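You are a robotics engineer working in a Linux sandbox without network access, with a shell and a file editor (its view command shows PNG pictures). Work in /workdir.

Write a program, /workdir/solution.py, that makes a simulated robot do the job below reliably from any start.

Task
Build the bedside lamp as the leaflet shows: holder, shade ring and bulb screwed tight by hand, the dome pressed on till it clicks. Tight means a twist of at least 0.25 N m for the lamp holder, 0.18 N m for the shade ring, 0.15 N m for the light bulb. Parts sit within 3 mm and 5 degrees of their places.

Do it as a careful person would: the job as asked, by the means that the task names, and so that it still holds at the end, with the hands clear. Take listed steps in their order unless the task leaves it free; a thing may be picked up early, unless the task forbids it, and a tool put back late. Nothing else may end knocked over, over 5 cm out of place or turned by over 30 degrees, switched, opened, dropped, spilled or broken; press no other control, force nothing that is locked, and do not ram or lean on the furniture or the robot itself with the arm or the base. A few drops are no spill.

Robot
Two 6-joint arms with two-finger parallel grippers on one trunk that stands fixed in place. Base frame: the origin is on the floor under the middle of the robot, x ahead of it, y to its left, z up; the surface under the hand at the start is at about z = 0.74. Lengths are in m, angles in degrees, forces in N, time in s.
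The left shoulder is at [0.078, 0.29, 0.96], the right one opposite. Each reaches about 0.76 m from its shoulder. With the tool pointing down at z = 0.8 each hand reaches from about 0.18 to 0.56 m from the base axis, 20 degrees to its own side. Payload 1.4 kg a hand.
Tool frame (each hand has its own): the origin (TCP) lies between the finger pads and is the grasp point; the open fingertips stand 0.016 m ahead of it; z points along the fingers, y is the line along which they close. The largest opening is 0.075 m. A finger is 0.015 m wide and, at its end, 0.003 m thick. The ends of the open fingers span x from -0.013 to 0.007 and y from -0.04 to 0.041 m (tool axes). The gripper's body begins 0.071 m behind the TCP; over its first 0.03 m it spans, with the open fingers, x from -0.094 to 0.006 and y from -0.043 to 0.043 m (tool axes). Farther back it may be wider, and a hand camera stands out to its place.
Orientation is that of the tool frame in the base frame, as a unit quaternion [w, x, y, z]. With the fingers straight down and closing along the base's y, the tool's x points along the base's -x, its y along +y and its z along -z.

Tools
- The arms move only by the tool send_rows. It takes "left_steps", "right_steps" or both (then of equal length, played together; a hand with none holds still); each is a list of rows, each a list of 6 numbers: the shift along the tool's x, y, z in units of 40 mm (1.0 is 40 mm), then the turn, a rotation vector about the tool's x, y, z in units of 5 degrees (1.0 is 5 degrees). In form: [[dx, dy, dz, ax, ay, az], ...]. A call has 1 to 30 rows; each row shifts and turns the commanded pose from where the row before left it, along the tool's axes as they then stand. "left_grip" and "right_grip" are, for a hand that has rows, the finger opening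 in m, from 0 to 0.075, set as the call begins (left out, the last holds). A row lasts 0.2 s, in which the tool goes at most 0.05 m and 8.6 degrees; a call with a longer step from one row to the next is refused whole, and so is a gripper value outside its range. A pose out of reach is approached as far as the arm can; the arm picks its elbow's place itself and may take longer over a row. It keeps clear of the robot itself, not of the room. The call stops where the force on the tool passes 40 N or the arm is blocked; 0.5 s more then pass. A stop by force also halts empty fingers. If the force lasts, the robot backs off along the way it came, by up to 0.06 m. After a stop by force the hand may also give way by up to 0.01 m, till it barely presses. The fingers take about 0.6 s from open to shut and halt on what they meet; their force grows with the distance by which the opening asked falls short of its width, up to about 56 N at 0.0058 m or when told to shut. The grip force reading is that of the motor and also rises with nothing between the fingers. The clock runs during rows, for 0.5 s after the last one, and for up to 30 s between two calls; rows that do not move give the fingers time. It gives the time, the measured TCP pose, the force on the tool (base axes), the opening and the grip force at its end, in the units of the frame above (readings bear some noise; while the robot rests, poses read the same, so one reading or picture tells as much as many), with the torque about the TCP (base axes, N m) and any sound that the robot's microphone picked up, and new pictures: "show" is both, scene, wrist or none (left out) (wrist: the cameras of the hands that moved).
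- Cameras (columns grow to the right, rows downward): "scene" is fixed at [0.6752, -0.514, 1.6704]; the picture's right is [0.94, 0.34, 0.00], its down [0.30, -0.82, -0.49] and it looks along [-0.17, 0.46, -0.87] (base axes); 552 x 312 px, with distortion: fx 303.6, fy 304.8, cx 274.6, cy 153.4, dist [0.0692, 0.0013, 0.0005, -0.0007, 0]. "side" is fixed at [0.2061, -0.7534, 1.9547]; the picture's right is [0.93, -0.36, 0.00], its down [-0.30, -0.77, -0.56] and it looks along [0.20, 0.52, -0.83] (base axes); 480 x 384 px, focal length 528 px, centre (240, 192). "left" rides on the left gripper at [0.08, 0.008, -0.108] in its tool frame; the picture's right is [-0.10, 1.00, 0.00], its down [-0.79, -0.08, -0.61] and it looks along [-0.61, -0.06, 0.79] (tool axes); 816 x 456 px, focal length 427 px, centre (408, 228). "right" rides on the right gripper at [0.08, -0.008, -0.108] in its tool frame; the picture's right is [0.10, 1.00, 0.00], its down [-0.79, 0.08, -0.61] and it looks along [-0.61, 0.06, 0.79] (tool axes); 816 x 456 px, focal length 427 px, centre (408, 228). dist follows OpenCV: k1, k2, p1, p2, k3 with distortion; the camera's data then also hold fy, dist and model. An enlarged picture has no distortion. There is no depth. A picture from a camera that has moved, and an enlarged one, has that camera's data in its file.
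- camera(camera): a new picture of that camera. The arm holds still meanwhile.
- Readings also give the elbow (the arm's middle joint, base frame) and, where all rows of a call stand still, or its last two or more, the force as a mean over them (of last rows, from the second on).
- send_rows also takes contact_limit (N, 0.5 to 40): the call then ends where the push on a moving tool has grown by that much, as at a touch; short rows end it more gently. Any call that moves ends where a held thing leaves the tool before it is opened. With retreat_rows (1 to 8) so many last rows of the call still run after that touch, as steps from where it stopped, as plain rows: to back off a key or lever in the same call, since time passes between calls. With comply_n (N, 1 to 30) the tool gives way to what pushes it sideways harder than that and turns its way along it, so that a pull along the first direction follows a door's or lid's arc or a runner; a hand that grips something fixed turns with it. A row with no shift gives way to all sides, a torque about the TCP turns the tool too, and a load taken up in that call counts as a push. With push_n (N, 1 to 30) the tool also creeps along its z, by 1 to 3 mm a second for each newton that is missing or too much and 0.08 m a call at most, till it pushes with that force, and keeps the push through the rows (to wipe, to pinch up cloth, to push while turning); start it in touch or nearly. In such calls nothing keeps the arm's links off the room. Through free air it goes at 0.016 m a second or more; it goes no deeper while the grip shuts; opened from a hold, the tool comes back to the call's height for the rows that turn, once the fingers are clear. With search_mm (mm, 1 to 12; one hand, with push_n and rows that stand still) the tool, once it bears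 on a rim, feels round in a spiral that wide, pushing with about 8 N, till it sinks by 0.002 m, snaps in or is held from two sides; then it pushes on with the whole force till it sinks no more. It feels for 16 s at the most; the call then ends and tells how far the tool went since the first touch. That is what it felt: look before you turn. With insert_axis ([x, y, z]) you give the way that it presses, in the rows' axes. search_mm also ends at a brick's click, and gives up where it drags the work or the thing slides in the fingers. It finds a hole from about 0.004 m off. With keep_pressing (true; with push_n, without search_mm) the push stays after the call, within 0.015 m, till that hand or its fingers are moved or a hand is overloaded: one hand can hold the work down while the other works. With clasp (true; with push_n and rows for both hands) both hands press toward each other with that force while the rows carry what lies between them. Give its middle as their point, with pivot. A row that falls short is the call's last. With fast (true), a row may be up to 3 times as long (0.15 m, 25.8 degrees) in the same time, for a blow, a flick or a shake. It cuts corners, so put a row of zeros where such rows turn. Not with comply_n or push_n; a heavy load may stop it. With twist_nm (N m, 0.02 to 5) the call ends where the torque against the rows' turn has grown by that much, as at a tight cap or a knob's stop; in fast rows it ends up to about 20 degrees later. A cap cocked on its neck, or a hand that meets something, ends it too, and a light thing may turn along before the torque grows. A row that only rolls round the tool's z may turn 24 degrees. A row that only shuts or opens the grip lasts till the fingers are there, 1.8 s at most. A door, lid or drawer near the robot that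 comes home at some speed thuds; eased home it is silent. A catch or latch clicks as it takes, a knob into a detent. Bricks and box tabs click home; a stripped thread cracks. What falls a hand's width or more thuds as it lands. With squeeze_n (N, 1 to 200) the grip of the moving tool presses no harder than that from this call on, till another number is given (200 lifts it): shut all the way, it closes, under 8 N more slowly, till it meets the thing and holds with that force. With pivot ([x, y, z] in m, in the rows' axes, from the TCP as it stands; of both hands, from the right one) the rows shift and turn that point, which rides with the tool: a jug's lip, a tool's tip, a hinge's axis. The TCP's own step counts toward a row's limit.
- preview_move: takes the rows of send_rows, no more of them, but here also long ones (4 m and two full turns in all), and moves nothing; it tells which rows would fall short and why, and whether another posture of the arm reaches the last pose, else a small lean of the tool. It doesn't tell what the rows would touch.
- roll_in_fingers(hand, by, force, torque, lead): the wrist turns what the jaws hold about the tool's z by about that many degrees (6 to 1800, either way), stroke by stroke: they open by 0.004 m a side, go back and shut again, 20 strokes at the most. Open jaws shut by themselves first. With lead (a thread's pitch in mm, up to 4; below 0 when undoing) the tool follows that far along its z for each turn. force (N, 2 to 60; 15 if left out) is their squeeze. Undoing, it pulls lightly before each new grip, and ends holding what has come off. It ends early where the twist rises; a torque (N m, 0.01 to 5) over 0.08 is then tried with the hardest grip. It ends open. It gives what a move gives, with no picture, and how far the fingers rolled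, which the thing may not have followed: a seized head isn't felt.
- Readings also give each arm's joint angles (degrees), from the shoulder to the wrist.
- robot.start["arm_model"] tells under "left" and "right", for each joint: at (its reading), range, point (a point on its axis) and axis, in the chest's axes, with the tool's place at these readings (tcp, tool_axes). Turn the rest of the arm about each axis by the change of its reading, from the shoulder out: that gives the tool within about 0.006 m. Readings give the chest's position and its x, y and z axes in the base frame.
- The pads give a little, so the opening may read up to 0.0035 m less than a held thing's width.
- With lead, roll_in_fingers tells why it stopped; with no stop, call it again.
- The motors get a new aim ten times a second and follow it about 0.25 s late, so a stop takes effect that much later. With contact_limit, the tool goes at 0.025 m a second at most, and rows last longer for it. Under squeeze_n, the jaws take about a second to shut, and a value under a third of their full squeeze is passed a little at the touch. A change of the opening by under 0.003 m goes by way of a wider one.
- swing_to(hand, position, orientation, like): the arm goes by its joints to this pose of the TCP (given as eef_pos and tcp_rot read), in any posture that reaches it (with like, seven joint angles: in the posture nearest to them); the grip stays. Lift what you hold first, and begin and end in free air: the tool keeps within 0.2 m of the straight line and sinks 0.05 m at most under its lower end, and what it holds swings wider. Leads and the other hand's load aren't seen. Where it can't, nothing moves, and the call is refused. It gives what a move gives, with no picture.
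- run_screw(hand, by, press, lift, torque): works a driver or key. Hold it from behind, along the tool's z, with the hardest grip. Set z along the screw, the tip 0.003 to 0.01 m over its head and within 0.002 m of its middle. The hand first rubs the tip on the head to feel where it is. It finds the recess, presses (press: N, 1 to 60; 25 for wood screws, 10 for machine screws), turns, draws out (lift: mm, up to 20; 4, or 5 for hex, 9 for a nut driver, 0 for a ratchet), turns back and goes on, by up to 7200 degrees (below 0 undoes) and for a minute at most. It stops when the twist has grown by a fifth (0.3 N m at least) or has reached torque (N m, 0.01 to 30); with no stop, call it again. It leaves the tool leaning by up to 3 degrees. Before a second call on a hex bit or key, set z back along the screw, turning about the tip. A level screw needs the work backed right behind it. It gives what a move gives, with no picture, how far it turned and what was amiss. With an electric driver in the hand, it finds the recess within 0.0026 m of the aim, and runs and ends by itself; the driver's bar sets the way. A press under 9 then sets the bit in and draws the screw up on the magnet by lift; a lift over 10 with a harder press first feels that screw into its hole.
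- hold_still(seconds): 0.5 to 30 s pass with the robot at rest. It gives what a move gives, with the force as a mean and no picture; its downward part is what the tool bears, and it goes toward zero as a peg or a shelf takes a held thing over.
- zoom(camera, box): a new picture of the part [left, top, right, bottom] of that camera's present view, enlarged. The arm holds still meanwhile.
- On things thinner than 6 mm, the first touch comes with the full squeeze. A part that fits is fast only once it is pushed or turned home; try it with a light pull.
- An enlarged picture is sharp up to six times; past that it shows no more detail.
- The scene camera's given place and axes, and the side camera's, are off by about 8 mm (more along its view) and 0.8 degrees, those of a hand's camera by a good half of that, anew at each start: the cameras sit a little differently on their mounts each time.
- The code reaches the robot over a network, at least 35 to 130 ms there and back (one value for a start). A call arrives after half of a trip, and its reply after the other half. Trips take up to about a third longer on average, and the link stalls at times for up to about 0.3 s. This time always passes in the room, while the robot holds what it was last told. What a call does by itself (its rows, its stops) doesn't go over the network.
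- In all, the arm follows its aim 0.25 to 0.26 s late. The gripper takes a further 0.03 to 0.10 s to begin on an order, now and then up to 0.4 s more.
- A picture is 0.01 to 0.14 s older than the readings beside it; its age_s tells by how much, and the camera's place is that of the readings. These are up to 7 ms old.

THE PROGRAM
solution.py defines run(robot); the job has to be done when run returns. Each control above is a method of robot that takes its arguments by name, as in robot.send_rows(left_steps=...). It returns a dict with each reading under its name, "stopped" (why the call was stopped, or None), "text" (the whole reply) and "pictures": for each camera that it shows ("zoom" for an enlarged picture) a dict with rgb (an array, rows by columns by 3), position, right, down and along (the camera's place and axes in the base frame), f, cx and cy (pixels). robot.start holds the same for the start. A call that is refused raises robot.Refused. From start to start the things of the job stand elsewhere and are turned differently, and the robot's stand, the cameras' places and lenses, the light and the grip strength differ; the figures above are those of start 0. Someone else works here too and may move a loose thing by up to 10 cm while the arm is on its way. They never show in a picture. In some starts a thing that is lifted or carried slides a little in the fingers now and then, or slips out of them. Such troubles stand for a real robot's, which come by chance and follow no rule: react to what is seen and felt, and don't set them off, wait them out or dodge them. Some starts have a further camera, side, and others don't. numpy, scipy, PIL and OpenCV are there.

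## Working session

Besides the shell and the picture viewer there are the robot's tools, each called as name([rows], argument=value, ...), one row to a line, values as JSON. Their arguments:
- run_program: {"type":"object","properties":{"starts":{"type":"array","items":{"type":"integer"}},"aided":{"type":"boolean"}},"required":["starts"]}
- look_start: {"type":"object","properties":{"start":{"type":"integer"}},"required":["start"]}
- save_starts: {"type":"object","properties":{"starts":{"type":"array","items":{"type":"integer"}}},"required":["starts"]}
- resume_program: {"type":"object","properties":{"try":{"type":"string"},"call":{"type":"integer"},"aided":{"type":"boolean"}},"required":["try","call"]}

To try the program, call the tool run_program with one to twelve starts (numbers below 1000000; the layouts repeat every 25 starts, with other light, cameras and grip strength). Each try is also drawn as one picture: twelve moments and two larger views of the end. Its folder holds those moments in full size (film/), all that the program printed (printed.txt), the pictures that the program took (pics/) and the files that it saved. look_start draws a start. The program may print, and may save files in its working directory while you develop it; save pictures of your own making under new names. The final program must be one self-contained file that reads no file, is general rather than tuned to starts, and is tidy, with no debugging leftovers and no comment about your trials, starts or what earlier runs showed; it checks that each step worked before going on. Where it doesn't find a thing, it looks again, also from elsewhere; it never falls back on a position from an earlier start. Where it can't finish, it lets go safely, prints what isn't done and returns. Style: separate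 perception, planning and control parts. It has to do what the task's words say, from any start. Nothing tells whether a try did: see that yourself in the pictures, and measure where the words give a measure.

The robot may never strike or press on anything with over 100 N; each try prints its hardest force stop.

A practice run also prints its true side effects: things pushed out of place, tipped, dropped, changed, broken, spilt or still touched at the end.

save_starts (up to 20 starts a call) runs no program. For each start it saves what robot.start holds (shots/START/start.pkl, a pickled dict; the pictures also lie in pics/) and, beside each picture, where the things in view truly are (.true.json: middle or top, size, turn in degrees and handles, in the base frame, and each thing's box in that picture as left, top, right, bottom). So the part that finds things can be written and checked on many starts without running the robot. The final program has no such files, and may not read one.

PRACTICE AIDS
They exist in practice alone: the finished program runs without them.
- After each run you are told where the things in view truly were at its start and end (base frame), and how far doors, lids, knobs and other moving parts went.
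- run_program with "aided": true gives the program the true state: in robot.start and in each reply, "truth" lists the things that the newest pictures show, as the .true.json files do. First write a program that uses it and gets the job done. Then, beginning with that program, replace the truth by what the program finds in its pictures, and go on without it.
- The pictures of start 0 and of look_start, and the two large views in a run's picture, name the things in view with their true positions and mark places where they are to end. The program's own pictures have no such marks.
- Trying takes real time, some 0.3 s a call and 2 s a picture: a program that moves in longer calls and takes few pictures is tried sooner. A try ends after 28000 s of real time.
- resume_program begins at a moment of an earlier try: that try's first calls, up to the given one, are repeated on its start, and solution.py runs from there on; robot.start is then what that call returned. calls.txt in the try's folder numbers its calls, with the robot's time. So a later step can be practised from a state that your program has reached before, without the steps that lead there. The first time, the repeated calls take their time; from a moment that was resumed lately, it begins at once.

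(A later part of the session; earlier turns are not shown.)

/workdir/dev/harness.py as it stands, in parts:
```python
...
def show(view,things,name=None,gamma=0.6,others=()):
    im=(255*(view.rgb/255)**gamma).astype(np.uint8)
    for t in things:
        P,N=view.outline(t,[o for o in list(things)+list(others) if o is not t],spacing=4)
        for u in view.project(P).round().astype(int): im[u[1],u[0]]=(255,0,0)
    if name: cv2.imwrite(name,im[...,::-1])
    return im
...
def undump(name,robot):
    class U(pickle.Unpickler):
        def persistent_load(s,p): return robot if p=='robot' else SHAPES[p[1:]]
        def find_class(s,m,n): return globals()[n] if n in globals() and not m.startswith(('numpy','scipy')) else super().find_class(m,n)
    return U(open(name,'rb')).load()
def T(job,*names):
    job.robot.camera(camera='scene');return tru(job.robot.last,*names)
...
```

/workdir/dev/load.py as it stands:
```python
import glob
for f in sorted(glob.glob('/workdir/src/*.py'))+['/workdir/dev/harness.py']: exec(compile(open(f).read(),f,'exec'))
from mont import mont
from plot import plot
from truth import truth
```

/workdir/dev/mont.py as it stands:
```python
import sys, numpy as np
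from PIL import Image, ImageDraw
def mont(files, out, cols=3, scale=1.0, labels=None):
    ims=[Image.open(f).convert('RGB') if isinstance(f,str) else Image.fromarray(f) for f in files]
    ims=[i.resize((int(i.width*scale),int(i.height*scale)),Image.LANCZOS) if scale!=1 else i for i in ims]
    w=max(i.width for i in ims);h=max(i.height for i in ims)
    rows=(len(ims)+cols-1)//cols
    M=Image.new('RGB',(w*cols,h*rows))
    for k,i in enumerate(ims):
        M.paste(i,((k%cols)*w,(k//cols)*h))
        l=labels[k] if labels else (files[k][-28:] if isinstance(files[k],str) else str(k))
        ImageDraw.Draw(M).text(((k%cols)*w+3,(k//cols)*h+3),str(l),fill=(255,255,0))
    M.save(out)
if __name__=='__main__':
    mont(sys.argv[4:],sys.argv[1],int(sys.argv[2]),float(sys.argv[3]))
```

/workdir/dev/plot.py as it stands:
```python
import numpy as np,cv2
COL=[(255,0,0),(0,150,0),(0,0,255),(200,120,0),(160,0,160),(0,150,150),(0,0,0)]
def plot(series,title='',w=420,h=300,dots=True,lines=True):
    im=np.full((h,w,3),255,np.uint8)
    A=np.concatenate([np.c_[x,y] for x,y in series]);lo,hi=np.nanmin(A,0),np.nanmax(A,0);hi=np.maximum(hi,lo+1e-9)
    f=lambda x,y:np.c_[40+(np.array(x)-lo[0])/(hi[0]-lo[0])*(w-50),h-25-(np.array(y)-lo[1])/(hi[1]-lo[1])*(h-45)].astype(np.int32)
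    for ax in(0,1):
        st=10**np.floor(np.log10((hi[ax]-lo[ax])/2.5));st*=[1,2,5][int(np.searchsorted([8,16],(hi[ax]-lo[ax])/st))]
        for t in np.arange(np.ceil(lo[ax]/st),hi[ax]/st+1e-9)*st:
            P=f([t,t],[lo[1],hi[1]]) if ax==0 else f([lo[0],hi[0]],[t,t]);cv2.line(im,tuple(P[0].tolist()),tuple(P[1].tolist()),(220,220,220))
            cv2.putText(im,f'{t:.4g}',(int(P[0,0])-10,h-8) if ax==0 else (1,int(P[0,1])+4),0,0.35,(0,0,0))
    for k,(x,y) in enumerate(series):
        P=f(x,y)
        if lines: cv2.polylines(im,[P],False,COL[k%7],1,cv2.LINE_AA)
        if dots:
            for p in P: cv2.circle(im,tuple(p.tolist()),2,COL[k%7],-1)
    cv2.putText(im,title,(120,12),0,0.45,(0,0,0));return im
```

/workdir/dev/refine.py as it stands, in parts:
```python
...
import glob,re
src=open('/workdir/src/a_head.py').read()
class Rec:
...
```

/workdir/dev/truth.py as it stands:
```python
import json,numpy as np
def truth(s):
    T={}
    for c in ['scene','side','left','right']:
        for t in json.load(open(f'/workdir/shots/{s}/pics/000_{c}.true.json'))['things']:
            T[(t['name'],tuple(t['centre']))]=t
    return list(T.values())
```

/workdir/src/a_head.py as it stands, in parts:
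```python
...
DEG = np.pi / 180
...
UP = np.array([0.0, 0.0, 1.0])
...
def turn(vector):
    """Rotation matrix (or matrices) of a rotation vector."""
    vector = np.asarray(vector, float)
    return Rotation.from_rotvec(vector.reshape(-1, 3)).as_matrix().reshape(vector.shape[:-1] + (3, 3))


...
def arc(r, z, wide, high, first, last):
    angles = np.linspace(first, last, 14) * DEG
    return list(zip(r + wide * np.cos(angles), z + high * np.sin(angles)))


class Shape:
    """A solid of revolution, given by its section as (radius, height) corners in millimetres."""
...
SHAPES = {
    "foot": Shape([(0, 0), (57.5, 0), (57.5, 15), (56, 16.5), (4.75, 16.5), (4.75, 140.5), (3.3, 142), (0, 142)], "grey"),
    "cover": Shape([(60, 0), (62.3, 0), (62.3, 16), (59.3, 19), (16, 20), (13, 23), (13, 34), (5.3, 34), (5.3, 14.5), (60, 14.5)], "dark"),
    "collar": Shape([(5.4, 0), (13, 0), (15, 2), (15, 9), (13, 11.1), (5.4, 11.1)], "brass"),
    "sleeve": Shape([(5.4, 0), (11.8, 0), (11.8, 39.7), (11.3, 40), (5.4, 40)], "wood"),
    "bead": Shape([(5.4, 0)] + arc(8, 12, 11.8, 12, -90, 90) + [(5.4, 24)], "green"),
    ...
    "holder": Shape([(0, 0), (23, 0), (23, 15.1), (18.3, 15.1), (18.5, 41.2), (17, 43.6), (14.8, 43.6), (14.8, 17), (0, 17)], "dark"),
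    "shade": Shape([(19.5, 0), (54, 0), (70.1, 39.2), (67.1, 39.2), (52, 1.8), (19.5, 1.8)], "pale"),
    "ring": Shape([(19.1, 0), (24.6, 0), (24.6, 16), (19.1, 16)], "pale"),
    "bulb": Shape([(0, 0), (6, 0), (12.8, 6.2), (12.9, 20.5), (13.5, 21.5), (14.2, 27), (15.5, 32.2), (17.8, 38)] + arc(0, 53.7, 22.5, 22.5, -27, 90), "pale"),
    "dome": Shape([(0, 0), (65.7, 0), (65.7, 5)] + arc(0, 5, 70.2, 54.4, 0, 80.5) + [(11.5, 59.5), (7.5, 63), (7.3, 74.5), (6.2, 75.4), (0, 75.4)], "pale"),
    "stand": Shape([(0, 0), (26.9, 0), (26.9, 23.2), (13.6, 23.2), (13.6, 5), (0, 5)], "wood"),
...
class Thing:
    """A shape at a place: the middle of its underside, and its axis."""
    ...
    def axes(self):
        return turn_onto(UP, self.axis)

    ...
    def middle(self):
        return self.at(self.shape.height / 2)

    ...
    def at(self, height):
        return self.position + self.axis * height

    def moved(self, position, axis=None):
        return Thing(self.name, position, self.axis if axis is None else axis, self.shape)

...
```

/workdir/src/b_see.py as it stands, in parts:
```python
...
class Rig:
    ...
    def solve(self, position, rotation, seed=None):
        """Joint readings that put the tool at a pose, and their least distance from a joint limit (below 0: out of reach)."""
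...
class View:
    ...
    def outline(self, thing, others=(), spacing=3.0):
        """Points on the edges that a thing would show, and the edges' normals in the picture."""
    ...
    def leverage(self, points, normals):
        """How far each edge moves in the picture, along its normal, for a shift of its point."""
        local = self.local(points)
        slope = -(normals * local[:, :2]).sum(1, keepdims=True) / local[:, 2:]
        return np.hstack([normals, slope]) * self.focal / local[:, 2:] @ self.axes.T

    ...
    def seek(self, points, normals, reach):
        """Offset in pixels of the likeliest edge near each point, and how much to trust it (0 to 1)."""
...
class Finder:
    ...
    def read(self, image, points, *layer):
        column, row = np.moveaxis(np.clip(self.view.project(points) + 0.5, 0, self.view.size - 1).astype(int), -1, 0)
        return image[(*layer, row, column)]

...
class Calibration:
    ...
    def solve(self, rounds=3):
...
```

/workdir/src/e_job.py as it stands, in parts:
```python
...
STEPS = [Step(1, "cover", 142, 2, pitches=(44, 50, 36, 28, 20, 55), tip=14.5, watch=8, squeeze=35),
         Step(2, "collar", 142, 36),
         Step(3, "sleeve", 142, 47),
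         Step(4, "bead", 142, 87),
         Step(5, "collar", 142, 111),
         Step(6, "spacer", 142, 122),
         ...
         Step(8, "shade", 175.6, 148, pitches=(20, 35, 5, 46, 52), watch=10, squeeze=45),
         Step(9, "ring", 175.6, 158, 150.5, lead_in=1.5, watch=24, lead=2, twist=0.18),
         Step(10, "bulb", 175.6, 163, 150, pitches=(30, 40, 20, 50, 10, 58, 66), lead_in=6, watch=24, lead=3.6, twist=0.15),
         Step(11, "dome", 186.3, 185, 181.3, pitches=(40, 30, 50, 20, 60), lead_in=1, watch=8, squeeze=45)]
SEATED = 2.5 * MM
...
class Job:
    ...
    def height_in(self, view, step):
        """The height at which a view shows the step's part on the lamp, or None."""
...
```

View /workdir/view/a.png

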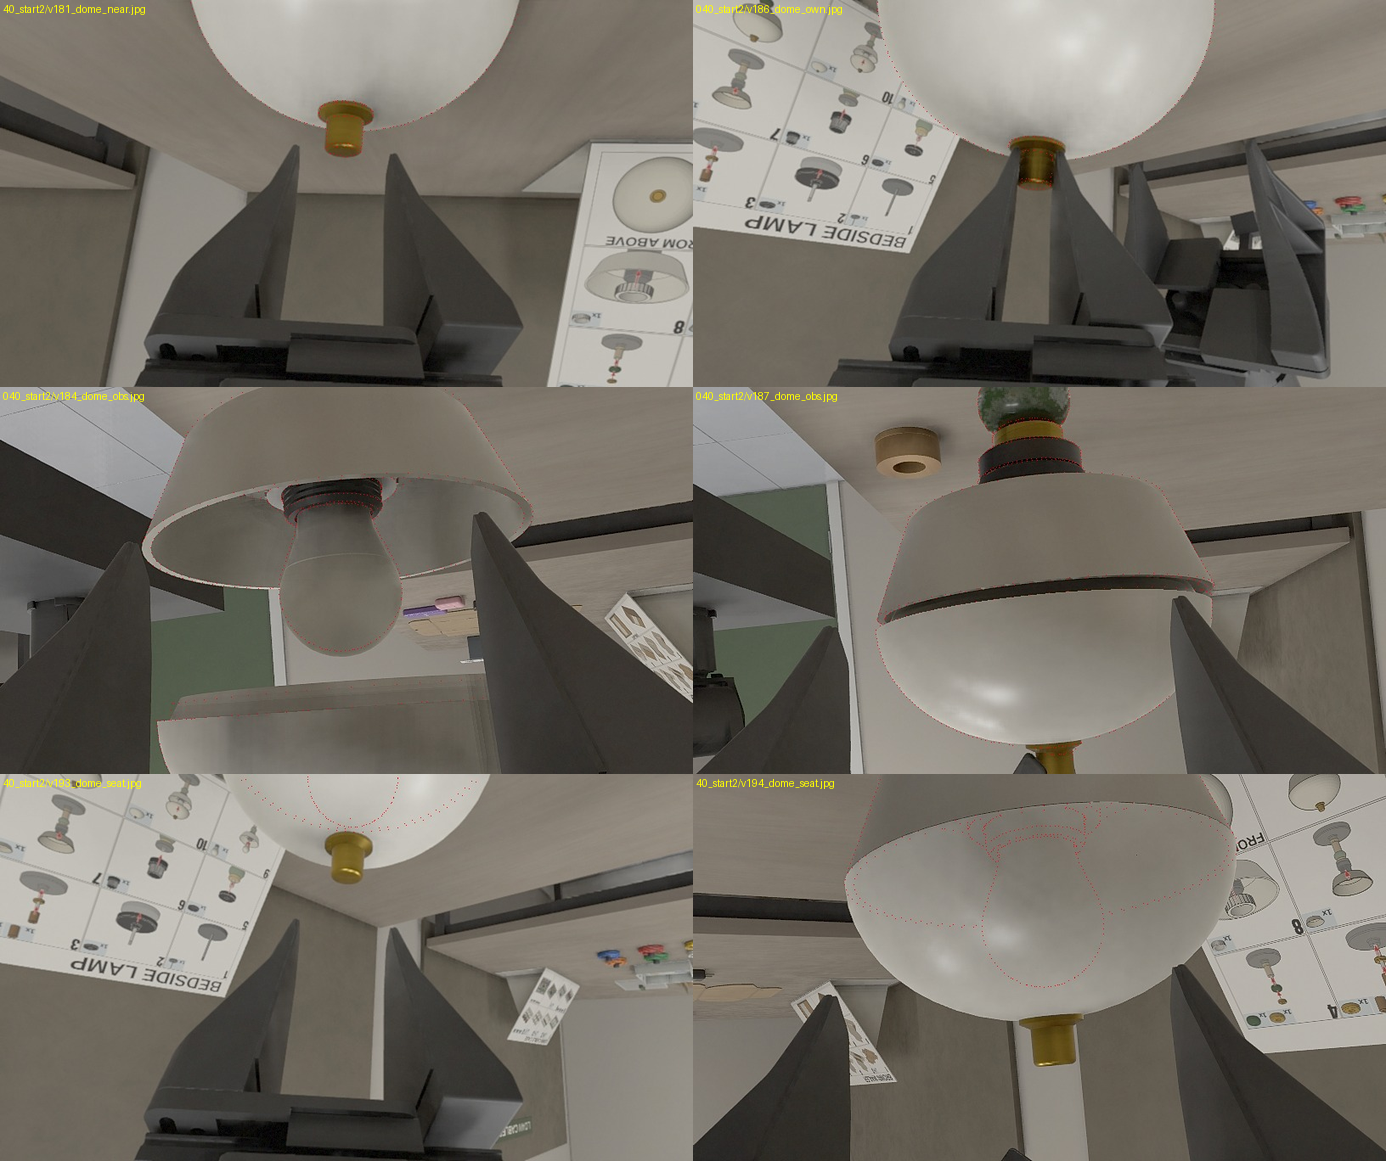

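```bash
cd /workdir; cat > dev/prof2.py <<'E'
exec(open('/workdir/dev/load.py').read())
import sys,glob
def load(f):
    v,things=undump(f,None);v.image=cv2.GaussianBlur(v.rgb.astype(np.float32),(0,0),0.7)+12;return v,things
def refine(name,fn,p,files,tilt=3*DEG):
    p=np.array(p,float);p0=p.copy();obs=[]
    for f in files:
        v,things=load(f)
        for t in things:
            if t.name==name: obs.append([v,t,[o for o in things if o is not t],t.middle.copy(),f])
    for reach in (8,6,4,3,3,2,2,2):
        S=Shape(fn(*p),SHAPES[name].colour);A=S.section;B=np.roll(A,-1,0);dP=[(np.array(fn(*(p+0.01*e)))/1000-A)/0.01 for e in np.eye(len(p))]
        n=len(p)+6*len(obs);Js=[];offs=[];ws=[]
        for i,o in enumerate(obs):
            v,t,others=o[:3];t.shape=S
            X,N=v.outline(t,others)
            if len(X)<5: continue
            off,g=v.seek(X,N,reach);a=v.leverage(X,N)
            l=(X-t.position)@t.axes;rz=np.c_[np.hypot(l[:,0],l[:,1]),l[:,2]];er=l[:,:2]/np.maximum(rz[:,:1],1e-9)
            tt=np.clip(((rz[:,None]-A)*(B-A)).sum(2)/np.maximum(((B-A)**2).sum(1),1e-12),0,1)
            kk=np.linalg.norm(A+tt[...,None]*(B-A)-rz[:,None],axis=2).argmin(1);tk=tt[np.arange(len(X)),kk][:,None]
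            J=np.zeros((len(X),n))
            for j,d in enumerate(dP):
                e=d[kk]*(1-tk)+d[(kk+1)%len(A)]*tk
                J[:,j]=(a*(np.c_[er*e[:,:1],e[:,1]]@t.axes.T)).sum(1)
            J[:,len(p)+6*i:len(p)+6*i+6]=np.c_[a/1000,np.cross(X-t.middle,a)*DEG]
            Js.append(J);offs.append(off);ws.append(g)
        J=np.concatenate(Js);off=np.concatenate(offs);w0=np.concatenate(ws)
        Pm=np.diag([1.0]*len(p)+[0.3,0.3,0.3,.3,.3,.3]*len(obs));e0=np.r_[p0-p,np.concatenate([np.r_[(o[3]-o[1].middle)*1000,np.cross(o[1].axis,UP)/DEG] for o in obs])]
        x=np.zeros(n)
        for it in range(6):
            w=w0/(1+((off-J@x)/max(0.3*reach,0.7))**2)**2
            x=np.linalg.solve(J.T@(J*w[:,None])+Pm,J.T@(w*off)+Pm@e0)
        p+=x[:len(p)]
        for i,o in enumerate(obs):
            d=x[len(p)+6*i:len(p)+6*i+6];t=o[1];m=t.middle+d[:3]/1000;ax=turn(d[3:]*DEG)@t.axis;o[1]=t.moved(m-ax*t.shape.height/2,ax)
        print(reach,np.round(p,2),'sup %.2f'%np.mean((np.abs(off-J@x)<1)&(w0>0.2)),len(obs))
    return p,obs
E
cat > /tmp/d1.py <<'E'
exec(open('/workdir/dev/prof2.py').read())
ims=[]
for f,box in (('runs/040_start2/v194_dome_seat.pkl',None),('runs/040_start2/v184_dome_obs.pkl',None),('runs/040_start2/v187_dome_obs.pkl',None),('runs/040_start2/v181_dome_near.pkl',None)):
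    v,th=load(f)
    print(f,[(t.name,t.position*1000) for t in th if t.name in('dome','shade')],v.position*1000,v.focal)
c=lambda f,x0,y0,x1,y1:cv2.resize(cv2.imread(f)[y0:y1,x0:x1],None,fx=3,fy=3,interpolation=cv2.INTER_CUBIC)[::-1,::-1]
ims=[c('runs/040_start2/v194_dome_seat.jpg',350,250,500,360),c('runs/040_start2/v184_dome_obs.jpg',170,320,320,430),c('runs/040_start2/v187_dome_obs.jpg',200,220,350,330),c('runs/040_start2/v181_dome_near.jpg',330,95,480,205),c('runs/040_start2/v194_dome_seat.jpg',160,60,310,170),c('runs/040_start2/v184_dome_obs.jpg',150,130,300,240)]
cv2.imwrite('view/a.png',np.vstack([np.hstack(ims[:3]),np.hstack(ims[3:])]))
E
rm -f view/a.png; OMP_NUM_THREADS=1 python /tmp/d1.py
```

```text
runs/040_start2/v194_dome_seat.pkl [('shade', array([403.6,  -3.7, 888.3]))] [263.8 192.5 996.9] 766.6
runs/040_start2/v184_dome_obs.pkl [('dome', array([409.4,  -1.9, 981.7])), ('shade', array([403.4,  -5.1, 888. ]))] [459.6 222.2 993.6] 766.6
runs/040_start2/v187_dome_obs.pkl [('dome', array([402.2,  -6.7, 925.5])), ('shade', array([403.1,  -5.5, 886.6]))] [409.2 272.4 965.4] 766.6
runs/040_start2/v181_dome_near.pkl [('dome', array([ 508.8, -426.2,  739.9]))] [ 370.5 -394.3  863.5] 427.0
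```

View /workdir/view/a.png

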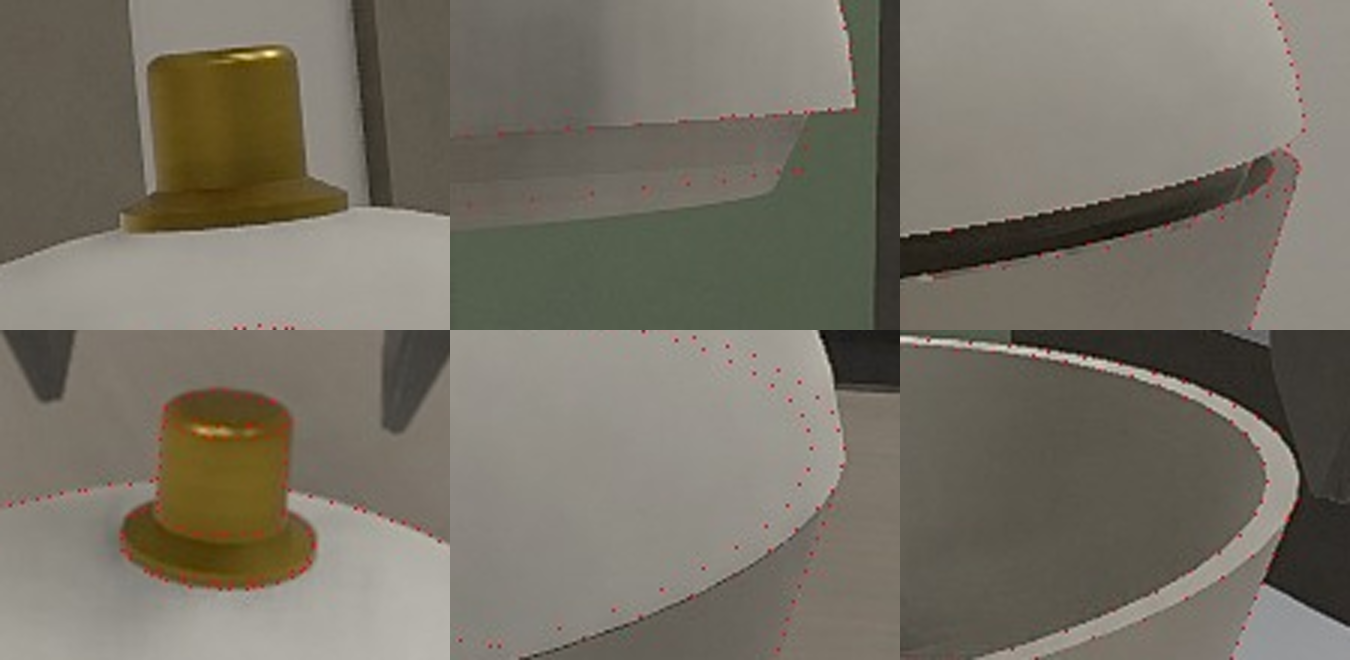

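```bash
cd /workdir; cat > /tmp/d2.py <<'E'
exec(open('/workdir/dev/prof2.py').read())
fn=lambda r0,r1,z0,R,b,rb,zb,zk,rk,H:[(0,0),(r0,0),(r1,z0)]+arc(0,z0,R,b,0,80)+[(rb,zb),(rk,zk),(rk,H-1),(rk-1,H),(0,H)]
files=sorted(glob.glob('runs/040_start*/v*_dome_obs.pkl')+glob.glob('runs/040_start*/v*_dome_own.pkl')+glob.glob('runs/040_start[03]/v*_dome_near.pkl'))
print(len(files))
# start from shifted poses
p,obs=refine('dome',fn,[63,66,7,70.2,54,12,61.7,63.7,7.4,76.5],files)
for o in obs[:40]: print(o[4][5:], (o[1].middle-o[3])*1000,o[1].axis[:2]/DEG)
ims=[show(o[0],[o[1]])[...,::-1] for o in obs if 'start2' in o[4]][:6]
cv2.imwrite('view/a.png',cv2.resize(np.vstack([np.hstack(ims[:2]),np.hstack(ims[2:4]),np.hstack(ims[4:6])]),None,fx=0.9,fy=0.9))
E
rm -f view/a.png; OMP_NUM_THREADS=1 python /tmp/d2.py 2>&1 | head -30; python - <<'E'
import json
for t in json.load(open('/workdir/shots/0/pics/000_scene.true.json')) if 0 else []: pass
import glob
f=glob.glob('/workdir/shots/0/**/*scene*.true.json',recursive=True)[0]
d=json.load(open(f));d=d if isinstance(d,list) else d.get('things',d)
for t in d:
    if 'dome' in t['name'] or 'shade' in t['name'] or 'bulb' in t['name']: print({k:v for k,v in t.items() if k!='box'})
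E
```

```text
53
8 [63.  66.4  6.6 69.9 53.8 12.4 60.7 62.5  7.7 76.2] sup 0.55 53
6 [62.6 66.5  6.9 70.  53.1 12.  60.2 62.   7.8 76. ] sup 0.66 53
4 [62.6 66.4  7.  70.1 52.5 11.8 60.3 62.2  7.7 76.2] sup 0.76 53
3 [62.6 66.2  7.  70.  52.4 11.8 60.3 62.2  7.8 76.1] sup 0.80 53
3 [62.4 66.1  7.  70.  52.3 11.8 60.2 62.1  7.8 76. ] sup 0.82 53
2 [62.4 66.1  7.  69.9 52.2 11.8 60.2 62.1  7.8 75.9] sup 0.83 53
2 [62.4 66.   7.  69.9 52.2 11.8 60.2 62.1  7.8 75.9] sup 0.83 53
2 [62.3 66.   7.  69.9 52.2 11.8 60.1 62.1  7.8 75.9] sup 0.83 53
040_start0/v147_dome_near.pkl [ 2.8 -0.1 -1.2] [0.2 0. ]
040_start0/v148_dome_near.pkl [ 1.2 -0.2 -0.3] [ 0.1 -0.1]
040_start0/v149_dome_own.pkl [ 1.3  1.  -0.2] [ 0.8 -0.2]
040_start0/v150_dome_obs.pkl [-0.4 -0.4 -0.9] [ 0.4 -0.1]
040_start0/v151_dome_obs.pkl [ 0.4 -0.3 -0.7] [ 0.3 -1.4]
040_start0/v152_dome_obs.pkl [-0.8  0.1 -0.8] [ 0.7 -0.2]
040_start0/v153_dome_obs.pkl [-0.8  0.3 -0.9] [0.8 0. ]
040_start0/v154_dome_own.pkl [ 1.4  1.2 -0.2] [0.1 0.4]
040_start0/v155_dome_obs.pkl [0.8 2.  0.6] [-0.   0.1]
040_start0/v156_dome_obs.pkl [-0.4  0.6 -0. ] [-0.2  0.4]
040_start0/v157_dome_own.pkl [ 1.3  1.  -0.1] [-0.3  1.1]
040_start0/v158_dome_obs.pkl [-0.2  0.7 -0.4] [-0.2  1.1]
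040_start0/v159_dome_own.pkl [ 1.3  0.9 -0.1] [-0.3  0.1]
040_start0/v160_dome_obs.pkl [ 0.2 -0.   0.2] [-0.6  0.3]
040_start0/v161_dome_own.pkl [ 1.3  1.  -0.2] [1.1 1.2]
040_start0/v162_dome_obs.pkl [1.7 0.5 0.3] [0.8 1.3]
040_start0/v163_dome_obs.pkl [ 0.3  0.7 -0.2] [0.8 0.8]
040_start1/v167_dome_own.pkl [ 1.1  1.6 -0.4] [1.2 0.6]
040_start1/v168_dome_obs.pkl [ 0.5 -0.6 -0.7] [1.1 0.4]
040_start1/v169_dome_obs.pkl [-2.8  1.1 -0.3] [ 1.2 -0.3]
040_start1/v170_dome_obs.pkl [0.9 0.7 0.3] [1.5 0. ]
{'name': 'lamp shade', 'centre': [0.644, -0.146, 0.76], 'size': [0.14, 0.14, 0.04], 'yaw': -93.0, 'tilt': 0, 'foot_top_z': [0.74, 0.78]}
{'name': 'shade ring', 'centre': [0.494, -0.125, 0.748], 'size': [0.051, 0.051, 0.016], 'yaw': -123.0, 'tilt': 0, 'foot_top_z': [0.74, 0.756]}
{'name': 'light bulb', 'centre': [0.451, -0.297, 0.778], 'size': [0.045, 0.045, 0.076], 'yaw': 32.0, 'tilt': 0, 'foot_top_z': [0.74, 0.816]}
{'name': 'opal dome', 'centre': [0.621, -0.361, 0.778], 'size': [0.14, 0.136, 0.076], 'yaw': 13.0, 'tilt': 0, 'foot_top_z': [0.74, 0.816]}
{'name': 'bulb stand', 'centre': [0.345, -0.22, 0.751], 'size': [0.054, 0.054, 0.023], 'yaw': -90.0, 'tilt': 0, 'foot_top_z': [0.74, 0.763]}
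```

```bash
cd /workdir; cat > /tmp/d3.py <<'E'
exec(open('/workdir/dev/prof2.py').read())
fn=lambda r0,r1,z0,R,b,rb,zb,zk,rk,H,e:[(0,0),(r0,0),(r1,z0)]+[(r,z0+(z-z0)) for r,z in arc(0,z0,R,b,0,80)]+[(rb,zb),(rk,zk),(rk,H-e),(rk-e,H),(0,H)]
SHAPES['dome']=Shape(fn(62.3,66,7,70,52.2,11.8,60.1,62.1,7.8,75.9,1),'pale')
g=lambda *pats:sorted(sum([glob.glob('runs/040_start[0123]/v*_%s.pkl'%p) for p in pats],[]))
print('shade');fn=lambda h,r1,R,H,w,z,r2:[(h,0),(r1,0),(R,H),(R-w,H),(r2,z),(h,z)]
p,obs=refine('shade',fn,[19.5,54,70.1,39.2,3,1.8,52],g('shade_obs','shade_own','bulb_obs','ring_obs','shade_near')[::2])
print('bulb');fn=lambda r0,r1,z1,z2,r3,z3,r4,r5,r6,zc,R,b:[(0,0),(r0,0),(r1,z1),(r1,z2),(r3,z3),(r4,27),(r5,32.2),(r6,38)]+arc(0,zc,R,b,-27,90)
p,obs=refine('bulb',fn,[6,12.8,6.2,20.5,13.5,21.5,14.2,15.5,17.8,53.7,22.5,22.5],g('bulb_obs','bulb_own')[::1])
E
OMP_NUM_THREADS=1 python /tmp/d3.py 2>&1 | head -30
```

```text
shade
8 [19.6 54.4 70.1 38.5  3.   1.  52.3] sup 0.78 30
6 [19.6 54.7 70.1 38.1  3.   0.6 52.3] sup 0.81 30
4 [19.6 54.9 70.2 37.7  3.1  0.4 52.2] sup 0.82 30
3 [19.5 55.  70.2 37.5  3.1  0.3 52.1] sup 0.82 30
3 [19.5 55.  70.1 37.3  3.1  0.2 52.1] sup 0.82 30
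2 [19.5 55.  70.1 37.2  3.1  0.1 52. ] sup 0.82 30
2 [19.5 55.  70.1 37.2  3.1  0.1 52. ] sup 0.82 30
2 [19.5 55.  70.1 37.2  3.1  0.1 52. ] sup 0.83 30
bulb
8 [ 6.2 12.7  5.9 20.  13.7 22.  14.2 15.5 17.7 53.6 22.4 22.5] sup 0.75 24
6 [ 5.7 12.7  6.3 20.  13.7 22.2 14.2 15.4 17.6 53.9 22.5 22.5] sup 0.83 24
4 [ 5.6 12.8  6.3 20.6 13.6 21.9 14.1 15.4 17.7 53.8 22.4 22.5] sup 0.86 24
3 [ 5.6 12.8  6.3 20.2 13.7 22.4 14.2 15.5 17.7 53.7 22.4 22.5] sup 0.77 24
3 [ 5.6 12.8  6.3 20.4 13.6 21.9 14.1 15.4 17.7 53.8 22.4 22.4] sup 0.85 24
2 [ 5.6 12.8  6.3 20.2 13.6 22.  14.2 15.4 17.7 53.8 22.4 22.5] sup 0.79 24
2 [ 5.6 12.8  6.3 20.4 13.6 21.9 14.2 15.4 17.7 53.8 22.4 22.5] sup 0.85 24
2 [ 5.6 12.8  6.3 20.2 13.6 22.1 14.2 15.4 17.7 53.9 22.4 22.5] sup 0.80 24
```

```bash
cd /workdir; cat > /tmp/d3.py <<'E'
exec(open('/workdir/dev/prof2.py').read())
fn=lambda r0,r1,z0,R,b,rb,zb,zk,rk,H,e:[(0,0),(r0,0),(r1,z0)]+[(r,z0+(z-z0)) for r,z in arc(0,z0,R,b,0,80)]+[(rb,zb),(rk,zk),(rk,H-e),(rk-e,H),(0,H)]
SHAPES['dome']=Shape(fn(62.3,66,7,70,52.2,11.8,60.1,62.1,7.8,75.9,1),'pale')
g=lambda *pats:sorted(sum([glob.glob('runs/040_start[0123]/v*_%s.pkl'%p) for p in pats],[]))
print('shade');fn=lambda h,r0,r1,z1,R,w,z,r2:[(h,0),(r0,0),(r1,z1),(R,40),(R-w,40),(r2,z),(h,z)]
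files=g('shade_obs','shade_own','bulb_obs','ring_obs','shade_near','dome_obs')[::2]
p,obs=refine('shade',fn,[19.5,52.5,55,2.7,70.1,3,2.8,52],files)
for o in obs: print(o[4][9:],(o[1].middle-o[3])*1000,end='; ')
o=[o for o in obs if 'shade_obs' in o[4]][1];im=show(o[0],[o[1]],others=o[2])[::-1,::-1,::-1]
cv2.imwrite('view/a.png',cv2.resize(im,None,fx=1.6,fy=1.6,interpolation=cv2.INTER_CUBIC))
E
rm -f view/a.png; OMP_NUM_THREADS=1 python /tmp/d3.py 2>&1 | head -30
```

```text
shade
8 [19.3 52.1 55.4  3.5 69.7  2.9  2.7 51.8] sup 0.76 46
6 [19.4 52.  55.3  3.4 69.8  3.   3.  51.8] sup 0.82 46
4 [19.4 52.  55.2  3.1 69.9  3.1  3.  51.9] sup 0.85 46
3 [19.4 52.  55.3  3.4 69.9  3.1  3.  51.9] sup 0.86 46
3 [19.4 52.  55.2  3.2 69.9  3.1  3.  51.9] sup 0.87 46
2 [19.4 52.  55.2  3.1 70.   3.1  3.  51.9] sup 0.87 46
2 [19.4 52.  55.2  3.1 70.   3.1  3.  51.9] sup 0.87 46
2 [19.4 52.  55.2  3.1 70.   3.1  3.  51.9] sup 0.87 46
start0/v101_shade_near.pkl [-0.7 -0.3  0.1]; start0/v103_shade_own.pkl [-0.9 -0.2 -0.1]; start0/v105_shade_own.pkl [-1.  -0.2 -0. ]; start0/v107_shade_own.pkl [-1.1 -0.2  0. ]; start0/v113_ring_obs.pkl [-0.4  0.1  0. ]; start0/v117_ring_obs.pkl [ 0.2 -0.2 -0.4]; start0/v132_bulb_obs.pkl [-0.4  0.2 -0.2]; start0/v136_bulb_obs.pkl [-0.2  0.  -0.3]; start0/v151_dome_obs.pkl [ 0.   0.3 -0.2]; start0/v153_dome_obs.pkl [ 0.   0.3 -0.2]; start0/v156_dome_obs.pkl [-0.3 -0.   0. ]; start0/v160_dome_obs.pkl [-0.  -0.1 -0.3]; start0/v163_dome_obs.pkl [-0.2  0.6 -0. ]; start1/v124_shade_near.pkl [-0.1  0.  -0.6]; start1/v126_shade_obs.pkl [ 1.  -0.8 -0.2]; start1/v128_shade_obs.pkl [ 1.1 -0.8 -0.4]; start1/v130_shade_obs.pkl [ 0.3 -0.1 -0.4]; start1/v137_ring_obs.pkl [ 0.3 -0.  -0.8]; start1/v151_bulb_obs.pkl [ 1.  -0.7 -0.7]; start1/v155_bulb_obs.pkl [ 1.1 -0.7 -0.7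]; start1/v169_dome_obs.pkl [ 0.2  0.4 -0.2]; start1/v171_dome_obs.pkl [ 0.9  0.2 -0.5]; start1/v174_dome_obs.pkl [ 2.4 -0.3 -1.1]; start1/v178_dome_obs.pkl [-0.5 -0.1  0.4]; start2/v106_shade_near.pkl [-0.2 -0.1 -0.5]; start2/v108_shade_obs.pkl [ 1.  -1.1 -0.1]; start2/v110_shade_obs.pkl [ 0.9 -0.9 -0.4]; start2/v112_shade_obs.pkl [ 0.3 -0.2 -0.4]; start2/v118_ring_obs.pkl [-0.3 -0.6  0. ]; start2/v122_ring_obs.pkl [-0.2 -0.2 -0.2]; start2/v136_bulb_obs.pkl [ 0.1 -0.4 -0.2]; start2/v140_bulb_obs.pkl [ 0.8 -0.7 -0.6]; start2/v184_dome_obs.pkl [ 0.1  0.3 -0.2]; start2/v187_dome_obs.pkl [0.1 1.  0.7]; start2/v190_dome_obs.pkl [-0.9 -0.   0.7]; start3/v095_shade_near.pkl [-0.9  0.3  0.2]; start3/v097_shade_own.pkl [-0.8 -0.1 -0.1]; start3/v099_shade_own.pkl [-1.1 -0.1  0. ]; start3/v101_shade_own.pkl [-1.2 -0.1  0.1]; start3/v107_ring_obs.pkl [-0.4  0.4 -0.2]; start3/v111_ring_obs.pkl [-0.5  0.4 -0.3]; start3/v138_bulb_obs.pkl [-0.8  0.  -0.2]; start3/v154_dome_obs.pkl [ 1.2 -0.6 -0.5]; start3/v157_dome_obs.pkl [-0.1 -0.1 -0.3]; start3/v160_dome_obs.pkl [ 1.2 -1.  -0.5]; start3/v163_dome_obs.pkl [-1.5 -2.4 -1.2]; 
```

View /workdir/view/a.png

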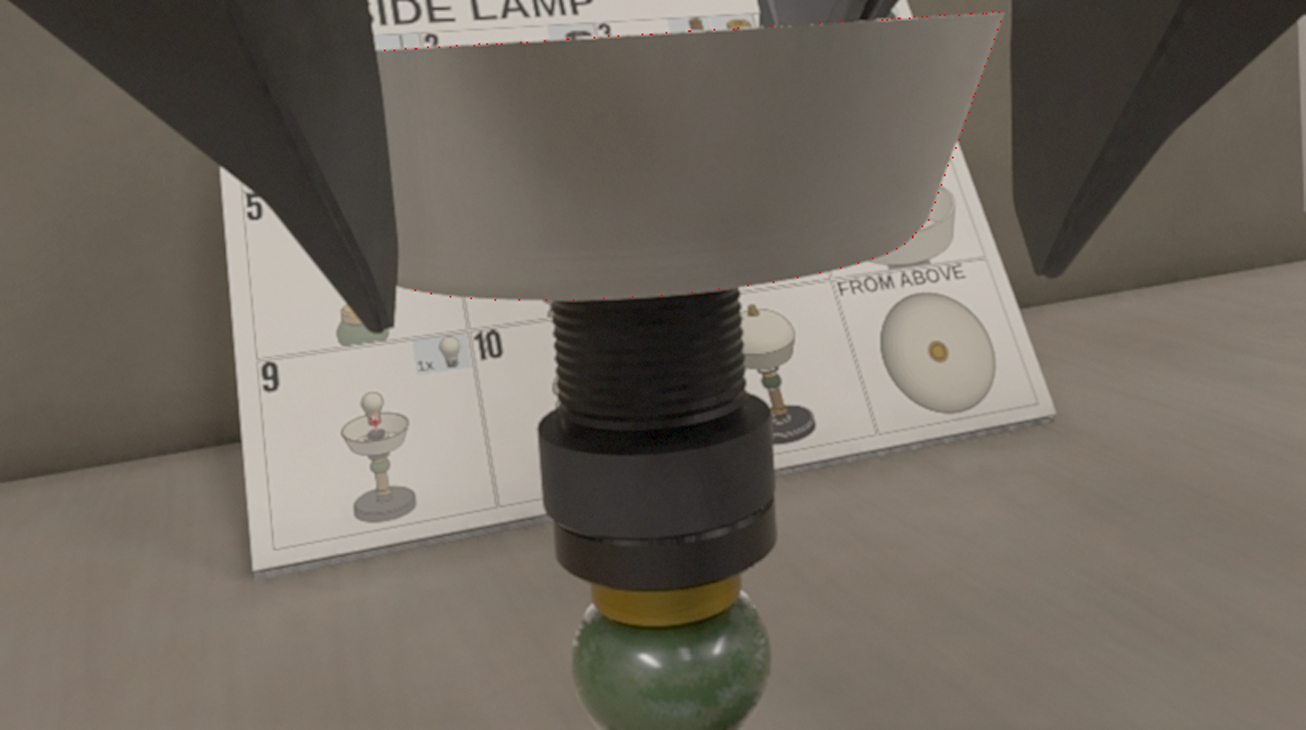

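```bash
cd /workdir; df -h . | tail -1; du -sh runs; cat runs/040_start*/log.txt | grep TEXT | sed -e 's/TEXT [0-9.]*//' | sort | uniq -c | sort -rn | head; python - <<'E'
import re
def sub(f,a,b):
    s=open(f).read();assert a in s,a;open(f,'w').write(s.replace(a,b))
sub('src/a_head.py','[(19.5, 0), (54, 0), (70.1, 39.2), (67.1, 39.2), (52, 1.8), (19.5, 1.8)]','[(19.4, 0), (52, 0), (55.2, 3.1), (70, 40), (66.9, 40), (51.9, 3), (19.4, 3)]')
sub('src/a_head.py','[(0, 0), (65.7, 0), (65.7, 5)] + arc(0, 5, 70.2, 54.4, 0, 80.5) + [(11.5, 59.5), (7.5, 63), (7.3, 74.5), (6.2, 75.4), (0, 75.4)]','[(0, 0), (62.3, 0), (66, 7)] + arc(0, 7, 70, 52.2, 0, 80) + [(11.8, 60.1), (7.8, 62.1), (7.8, 75), (6.8, 76), (0, 76)]')
sub('src/e_job.py','175.6, 158, 150.5','175.6, 158, 151')
sub('src/e_job.py','175.6, 163, 150,','175.6, 163, 152,')
sub('src/e_job.py','"dome", 186.3, 185, 181.3','"dome", 188, 182, 181')
E
cat > /tmp/d4.py <<'E'
exec(open('/workdir/dev/prof2.py').read())
class J(Job):
    def __init__(s): s.loose=[]
snap=lambda *a:0
for f in sorted(glob.glob('runs/040_start[0123]/v*_dome_seat.pkl'))[:44]:
    v,th=load(f);j=J();foot=th[0];foot=Thing('foot',foot.position)
    j.lamp=[foot]+[Thing(s.name,foot.at(s.seat)) for s in STEPS]
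    print(f[9:],int(v.focal),end=' ');j.height_in(v,STEPS[-1])
E
OMP_NUM_THREADS=1 python /tmp/d4.py
```

```text
/dev/vda        252G  7.5G   74G  10% /
5.5G	runs
     44    stops so far: 1
     37    stops so far: 2
     10    stops so far: 3
      4    heard: snap
      2    the right forearm leant on something, up to 9 N
      2    the right forearm leant on something, up to 7 N
      2    the right forearm leant on something, up to 6 N
      1    the right forearm leant on something, up to 8 N
      1    the right forearm leant on something, up to 4 N
      1    stops so far: 3 | stopped in row 4 (right hand): the arm was blocked; the commanded pose is now the measured one
start0/v164_dome_seat.pkl 427   height dome None 0.0 0
start0/v165_dome_seat.pkl 766   height dome (array([ 0.8, -0.6, -1. ]), np.float64(0.81), 209) 0.89 92
start1/v179_dome_seat.pkl 427   height dome None 0.0 0
start1/v180_dome_seat.pkl 766   height dome (array([-0.1, -0.7, -0.4]), np.float64(0.71), 232) 0.85 62
start1/v181_dome_seat.pkl 427   height dome None 0.75 359
start1/v182_dome_seat.pkl 427   height dome None 0.7 345
start1/v183_dome_seat.pkl 427   height dome None 0.94 51
start1/v184_dome_seat.pkl 427   height dome None 0.86 269
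start1/v185_dome_seat.pkl 427   height dome None 0.77 115
start1/v186_dome_seat.pkl 427   height dome (array([ 0.2, -0.3,  0.5]), np.float64(0.84), 120) 0.83 459
start1/v187_dome_seat.pkl 427   height dome None 0.87 345
start1/v188_dome_seat.pkl 427   height dome None 0.89 332
start1/v199_dome_seat.pkl 427   height dome None 0.0 0
start1/v200_dome_seat.pkl 766   height dome (array([ 0.4, -1. , -1. ]), np.float64(0.8), 214) 0.84 68
start1/v201_dome_seat.pkl 427   height dome None 0.74 358
start1/v202_dome_seat.pkl 427   height dome None 0.69 343
start1/v203_dome_seat.pkl 427   height dome None 0.87 76
start1/v204_dome_seat.pkl 427   height dome None 0.89 267
start1/v205_dome_seat.pkl 427   height dome None 0.81 112
start1/v206_dome_seat.pkl 427   height dome (array([ 0.5, -0.3,  0.3]), np.float64(0.82), 119) 0.83 469
start1/v207_dome_seat.pkl 427   height dome None 0.85 333
start1/v208_dome_seat.pkl 427   height dome None 0.89 342
start1/v219_dome_seat.pkl 427   height dome None 0.0 0
start1/v220_dome_seat.pkl 766   height dome (array([ 0.5, -1. , -1.1]), np.float64(0.84), 205) 0.88 68
start1/v221_dome_seat.pkl 427   height dome None 0.77 353
start1/v222_dome_seat.pkl 427   height dome None 0.7 358
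start1/v223_dome_seat.pkl 427   height dome None 0.84 57
start1/v224_dome_seat.pkl 427   height dome None 0.87 284
start1/v225_dome_seat.pkl 427   height dome None 0.78 108
start1/v226_dome_seat.pkl 427   height dome (array([ 0.3, -0.3,  0.5]), np.float64(0.82), 114) 0.83 478
start1/v227_dome_seat.pkl 427   height dome None 0.86 342
start1/v228_dome_seat.pkl 427   height dome None 0.88 340
start1/v239_dome_seat.pkl 427   height dome None 0.0 0
start1/v240_dome_seat.pkl 766   height dome (array([ 0.6, -1. , -1.2]), np.float64(0.83), 201) 0.82 67
start2/v193_dome_seat.pkl 427   height dome None 0.0 0
start2/v194_dome_seat.pkl 766   height dome (array([ 0.1, -0.7, -0.8]), np.float64(0.83), 222) 0.88 64
start2/v195_dome_seat.pkl 427   height dome None 0.86 121
start2/v196_dome_seat.pkl 427   height dome None 0.85 320
start2/v197_dome_seat.pkl 427   height dome None 0.8 320
start2/v198_dome_seat.pkl 427   height dome (array([ 0.1, -0.3, -1.3]), np.float64(0.88), 64) 0.78 438
start2/v199_dome_seat.pkl 427   height dome None 0.86 359
start2/v200_dome_seat.pkl 427   height dome None 0.88 277
start2/v201_dome_seat.pkl 427   height dome None 0.82 363
start2/v202_dome_seat.pkl 427   height dome None 0.78 288
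```

```bash
cd /workdir; grep -l "leant" runs/0[34]*/log.txt; for s in 0 1 2 3; do echo == $s; grep -n -B3 -A1 "leant" runs/040_start$s/log.txt | grep -v "view\|inhand" | cut -c1-240 | head -40; done
```

```text
runs/040_start3/log.txt
== 0
== 1
== 2
== 3
331-REACH bulb right cost 1.8 q [ 16.5  42.4 100.3  68.8  74.5  -5.7] t 1353.7
332-  refit bulb [ 1.8 -1.4  0.8] 0.84 161
333-  refit bulb [ 0.4 -0.2  0.2] 0.82 169
334:  TEXT 1360.2 the right forearm leant on something, up to 6 N
335:  TEXT 1361.2 the right forearm leant on something, up to 7 N
336:  TEXT 1362.4 the right forearm leant on something, up to 6 N
337:  TEXT 1363.4 the right forearm leant on something, up to 7 N
338:  TEXT 1364.3 the right forearm leant on something, up to 4 N
339:  at [ 2.7 -0.2  1.1] t 1364.3 F [2.3, -1.6, 6.9] M [-0.09, -0.24, 0.17] gap 0.0672 the right forearm leant on something, up to 4 N
340:  TEXT 1366.7 the right forearm leant on something, up to 9 N
341:  TEXT 1367.7 the right forearm leant on something, up to 8 N
342:  TEXT 1370.2 the right forearm leant on something, up to 9 N
343-  up [-0.8  1.7 33.3] strain [ 0.2 -0.3  0.4  0.3 -0.2 -0.1] t 1372.0 F [-0.5, 0.3, -2.5] M [-0.01, -0.06, 0.02] gap 0.0434 
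```

```bash
cd /workdir; sed -n 318,346p runs/040_start3/log.txt | cut -c1-420; ls runs/040_start3/film | head -20; ls runs/040_start3/*bulb*near*jpg | head -5
```

```text
  lamp [ 1.3 -0.7  0. ] 0.92 331
  lamp [ 0.5 -0.5  0. ] 0.89 114
  lamp [-1.   0.8 -0.1] 0.86 344
  lamp [-0.2  1.  -0.9] 0.76 574
  lamp [ 0.1 -0.8 -0.2] 0.86 326
  lamp [ 0.5 -0.1 -0.2] 0.86 381
  lamp [-1.8  0.5  1.1] 0.84 683
  lamp [ 0.7 -1.  -0.1] 0.79 363
  lamp [-0.4  0.6  0.4] 0.85 417
  lamp [ 0.  -0.3  0.6] 0.82 681
  lamp [-0.9 -0.1 -0.2] 0.83 133
credit [('stand', np.float64(0.88)), ('bulb', np.float64(0.24)), ('dome', np.float64(0.82))]
STOCK missing [] stand[10.2  5.1  0. ] dome[9.1 5.8 0. ] bulb[-17.4   0.4  11.8] foot[-83.9  64.7   0. ] cover[114.1 -36.3   2. ] collar[ 106.1 -197.3   36. ] sleeve[ 119.1 -281.3   47. ] bead[  -0.9 -196.3   87. ] collar[ 106.1 -197.3  111. ] spacer[ -49.9 -120.3  122. ] holder[ 71.1 151.7 132. ] shade[-98.9 286.7 148. ] ring[ 72.1 230.7 150.5]
REACH bulb right cost 1.8 q [ 16.5  42.4 100.3  68.8  74.5  -5.7] t 1353.7
  refit bulb [ 1.8 -1.4  0.8] 0.84 161
  refit bulb [ 0.4 -0.2  0.2] 0.82 169
  TEXT 1360.2 the right forearm leant on something, up to 6 N
  TEXT 1361.2 the right forearm leant on something, up to 7 N
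  TEXT 1362.4 the right forearm leant on something, up to 6 N
  TEXT 1363.4 the right forearm leant on something, up to 7 N
  TEXT 1364.3 the right forearm leant on something, up to 4 N
  at [ 2.7 -0.2  1.1] t 1364.3 F [2.3, -1.6, 6.9] M [-0.09, -0.24, 0.17] gap 0.0672 the right forearm leant on something, up to 4 N
  TEXT 1366.7 the right forearm leant on something, up to 9 N
  TEXT 1367.7 the right forearm leant on something, up to 8 N
  TEXT 1370.2 the right forearm leant on something, up to 9 N
  up [-0.8  1.7 33.3] strain [ 0.2 -0.3  0.4  0.3 -0.2 -0.1] t 1372.0 F [-0.5, 0.3, -2.5] M [-0.01, -0.06, 0.02] gap 0.0434 
  inhand [ 0.4 -1.1  0.7] [-0.2  0.5  0.3] sup 0.82 159 gap 43.4
MATE bulb [ 17.8  28.7  76.6  63.5  39.5 -70.4]
  inhand [ 0.2 -0.  -0.1] [ 0.1 -1.4 -0.2] sup 0.76 161 gap 43.4
00_0s.png
01_399s.png
02_871s.png
03_1126s.png
04_1228s.png
05_1428s.png
06_1610s.png
07_1640s.png
08_1733s.png
09_1739s.png
10_1743s.png
11_1770s.png
runs/040_start3/v121_bulb_near.jpg
runs/040_start3/v133_bulb_near.jpg
runs/040_start3/v134_bulb_near.jpg
runs/040_start3/v141_bulb_near.jpg
runs/040_start3/v142_bulb_near.jpg
```

```bash
cd /workdir; rm -f view/a.png; python dev/mont.py view/a.png 2 0.8 runs/040_start3/v121_bulb_near.jpg runs/040_start3/v133_bulb_near.jpg runs/040_start3/v134_bulb_near.jpg runs/040_start3/film/00_0s.png runs/040_start3/film/04_1228s.png runs/040_start3/film/05_1428s.png; grep -n "REACH bulb" -A3 runs/040_start3/log.txt | head -4;  grep -n "^STOCK" runs/040_start3/log.txt | head -1
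```

```text
315:REACH bulb right cost 0.0 q [  8.2  -7.4 143.7  44.1  57.4 -87.3] t 1242.5
316-  refit bulb [ 1.5 -1.7 -0.9] 0.28 151
317-TROUBLE bulb the bulb is not where it was t 1006.6 1242.5 ['build:2093', 'perform:2042', 'pick:1753', 'lift:1766', 'reach_for:1723', 'refit:1654']
318-  lamp [ 1.3 -0.7  0. ] 0.92 331
3:STOCK missing [] spacer[9.9 4.6 0. ] stand[9.9 5.7 0. ] holder[10.3  4.6  0. ] bulb[10.8  5.2  0. ] collar[11.4  4.9  0. ] collar[11.1  5.1  0. ] ring[9.3 5.1 0. ] bead[10.9  5.1  0. ] cover[10.   4.7  0. ] sleeve[11.2  4.3  0. ] shade[12.1  2.1  0. ] dome[10.6  7.1  0. ] foot[10.7  4.9  0. ]
```

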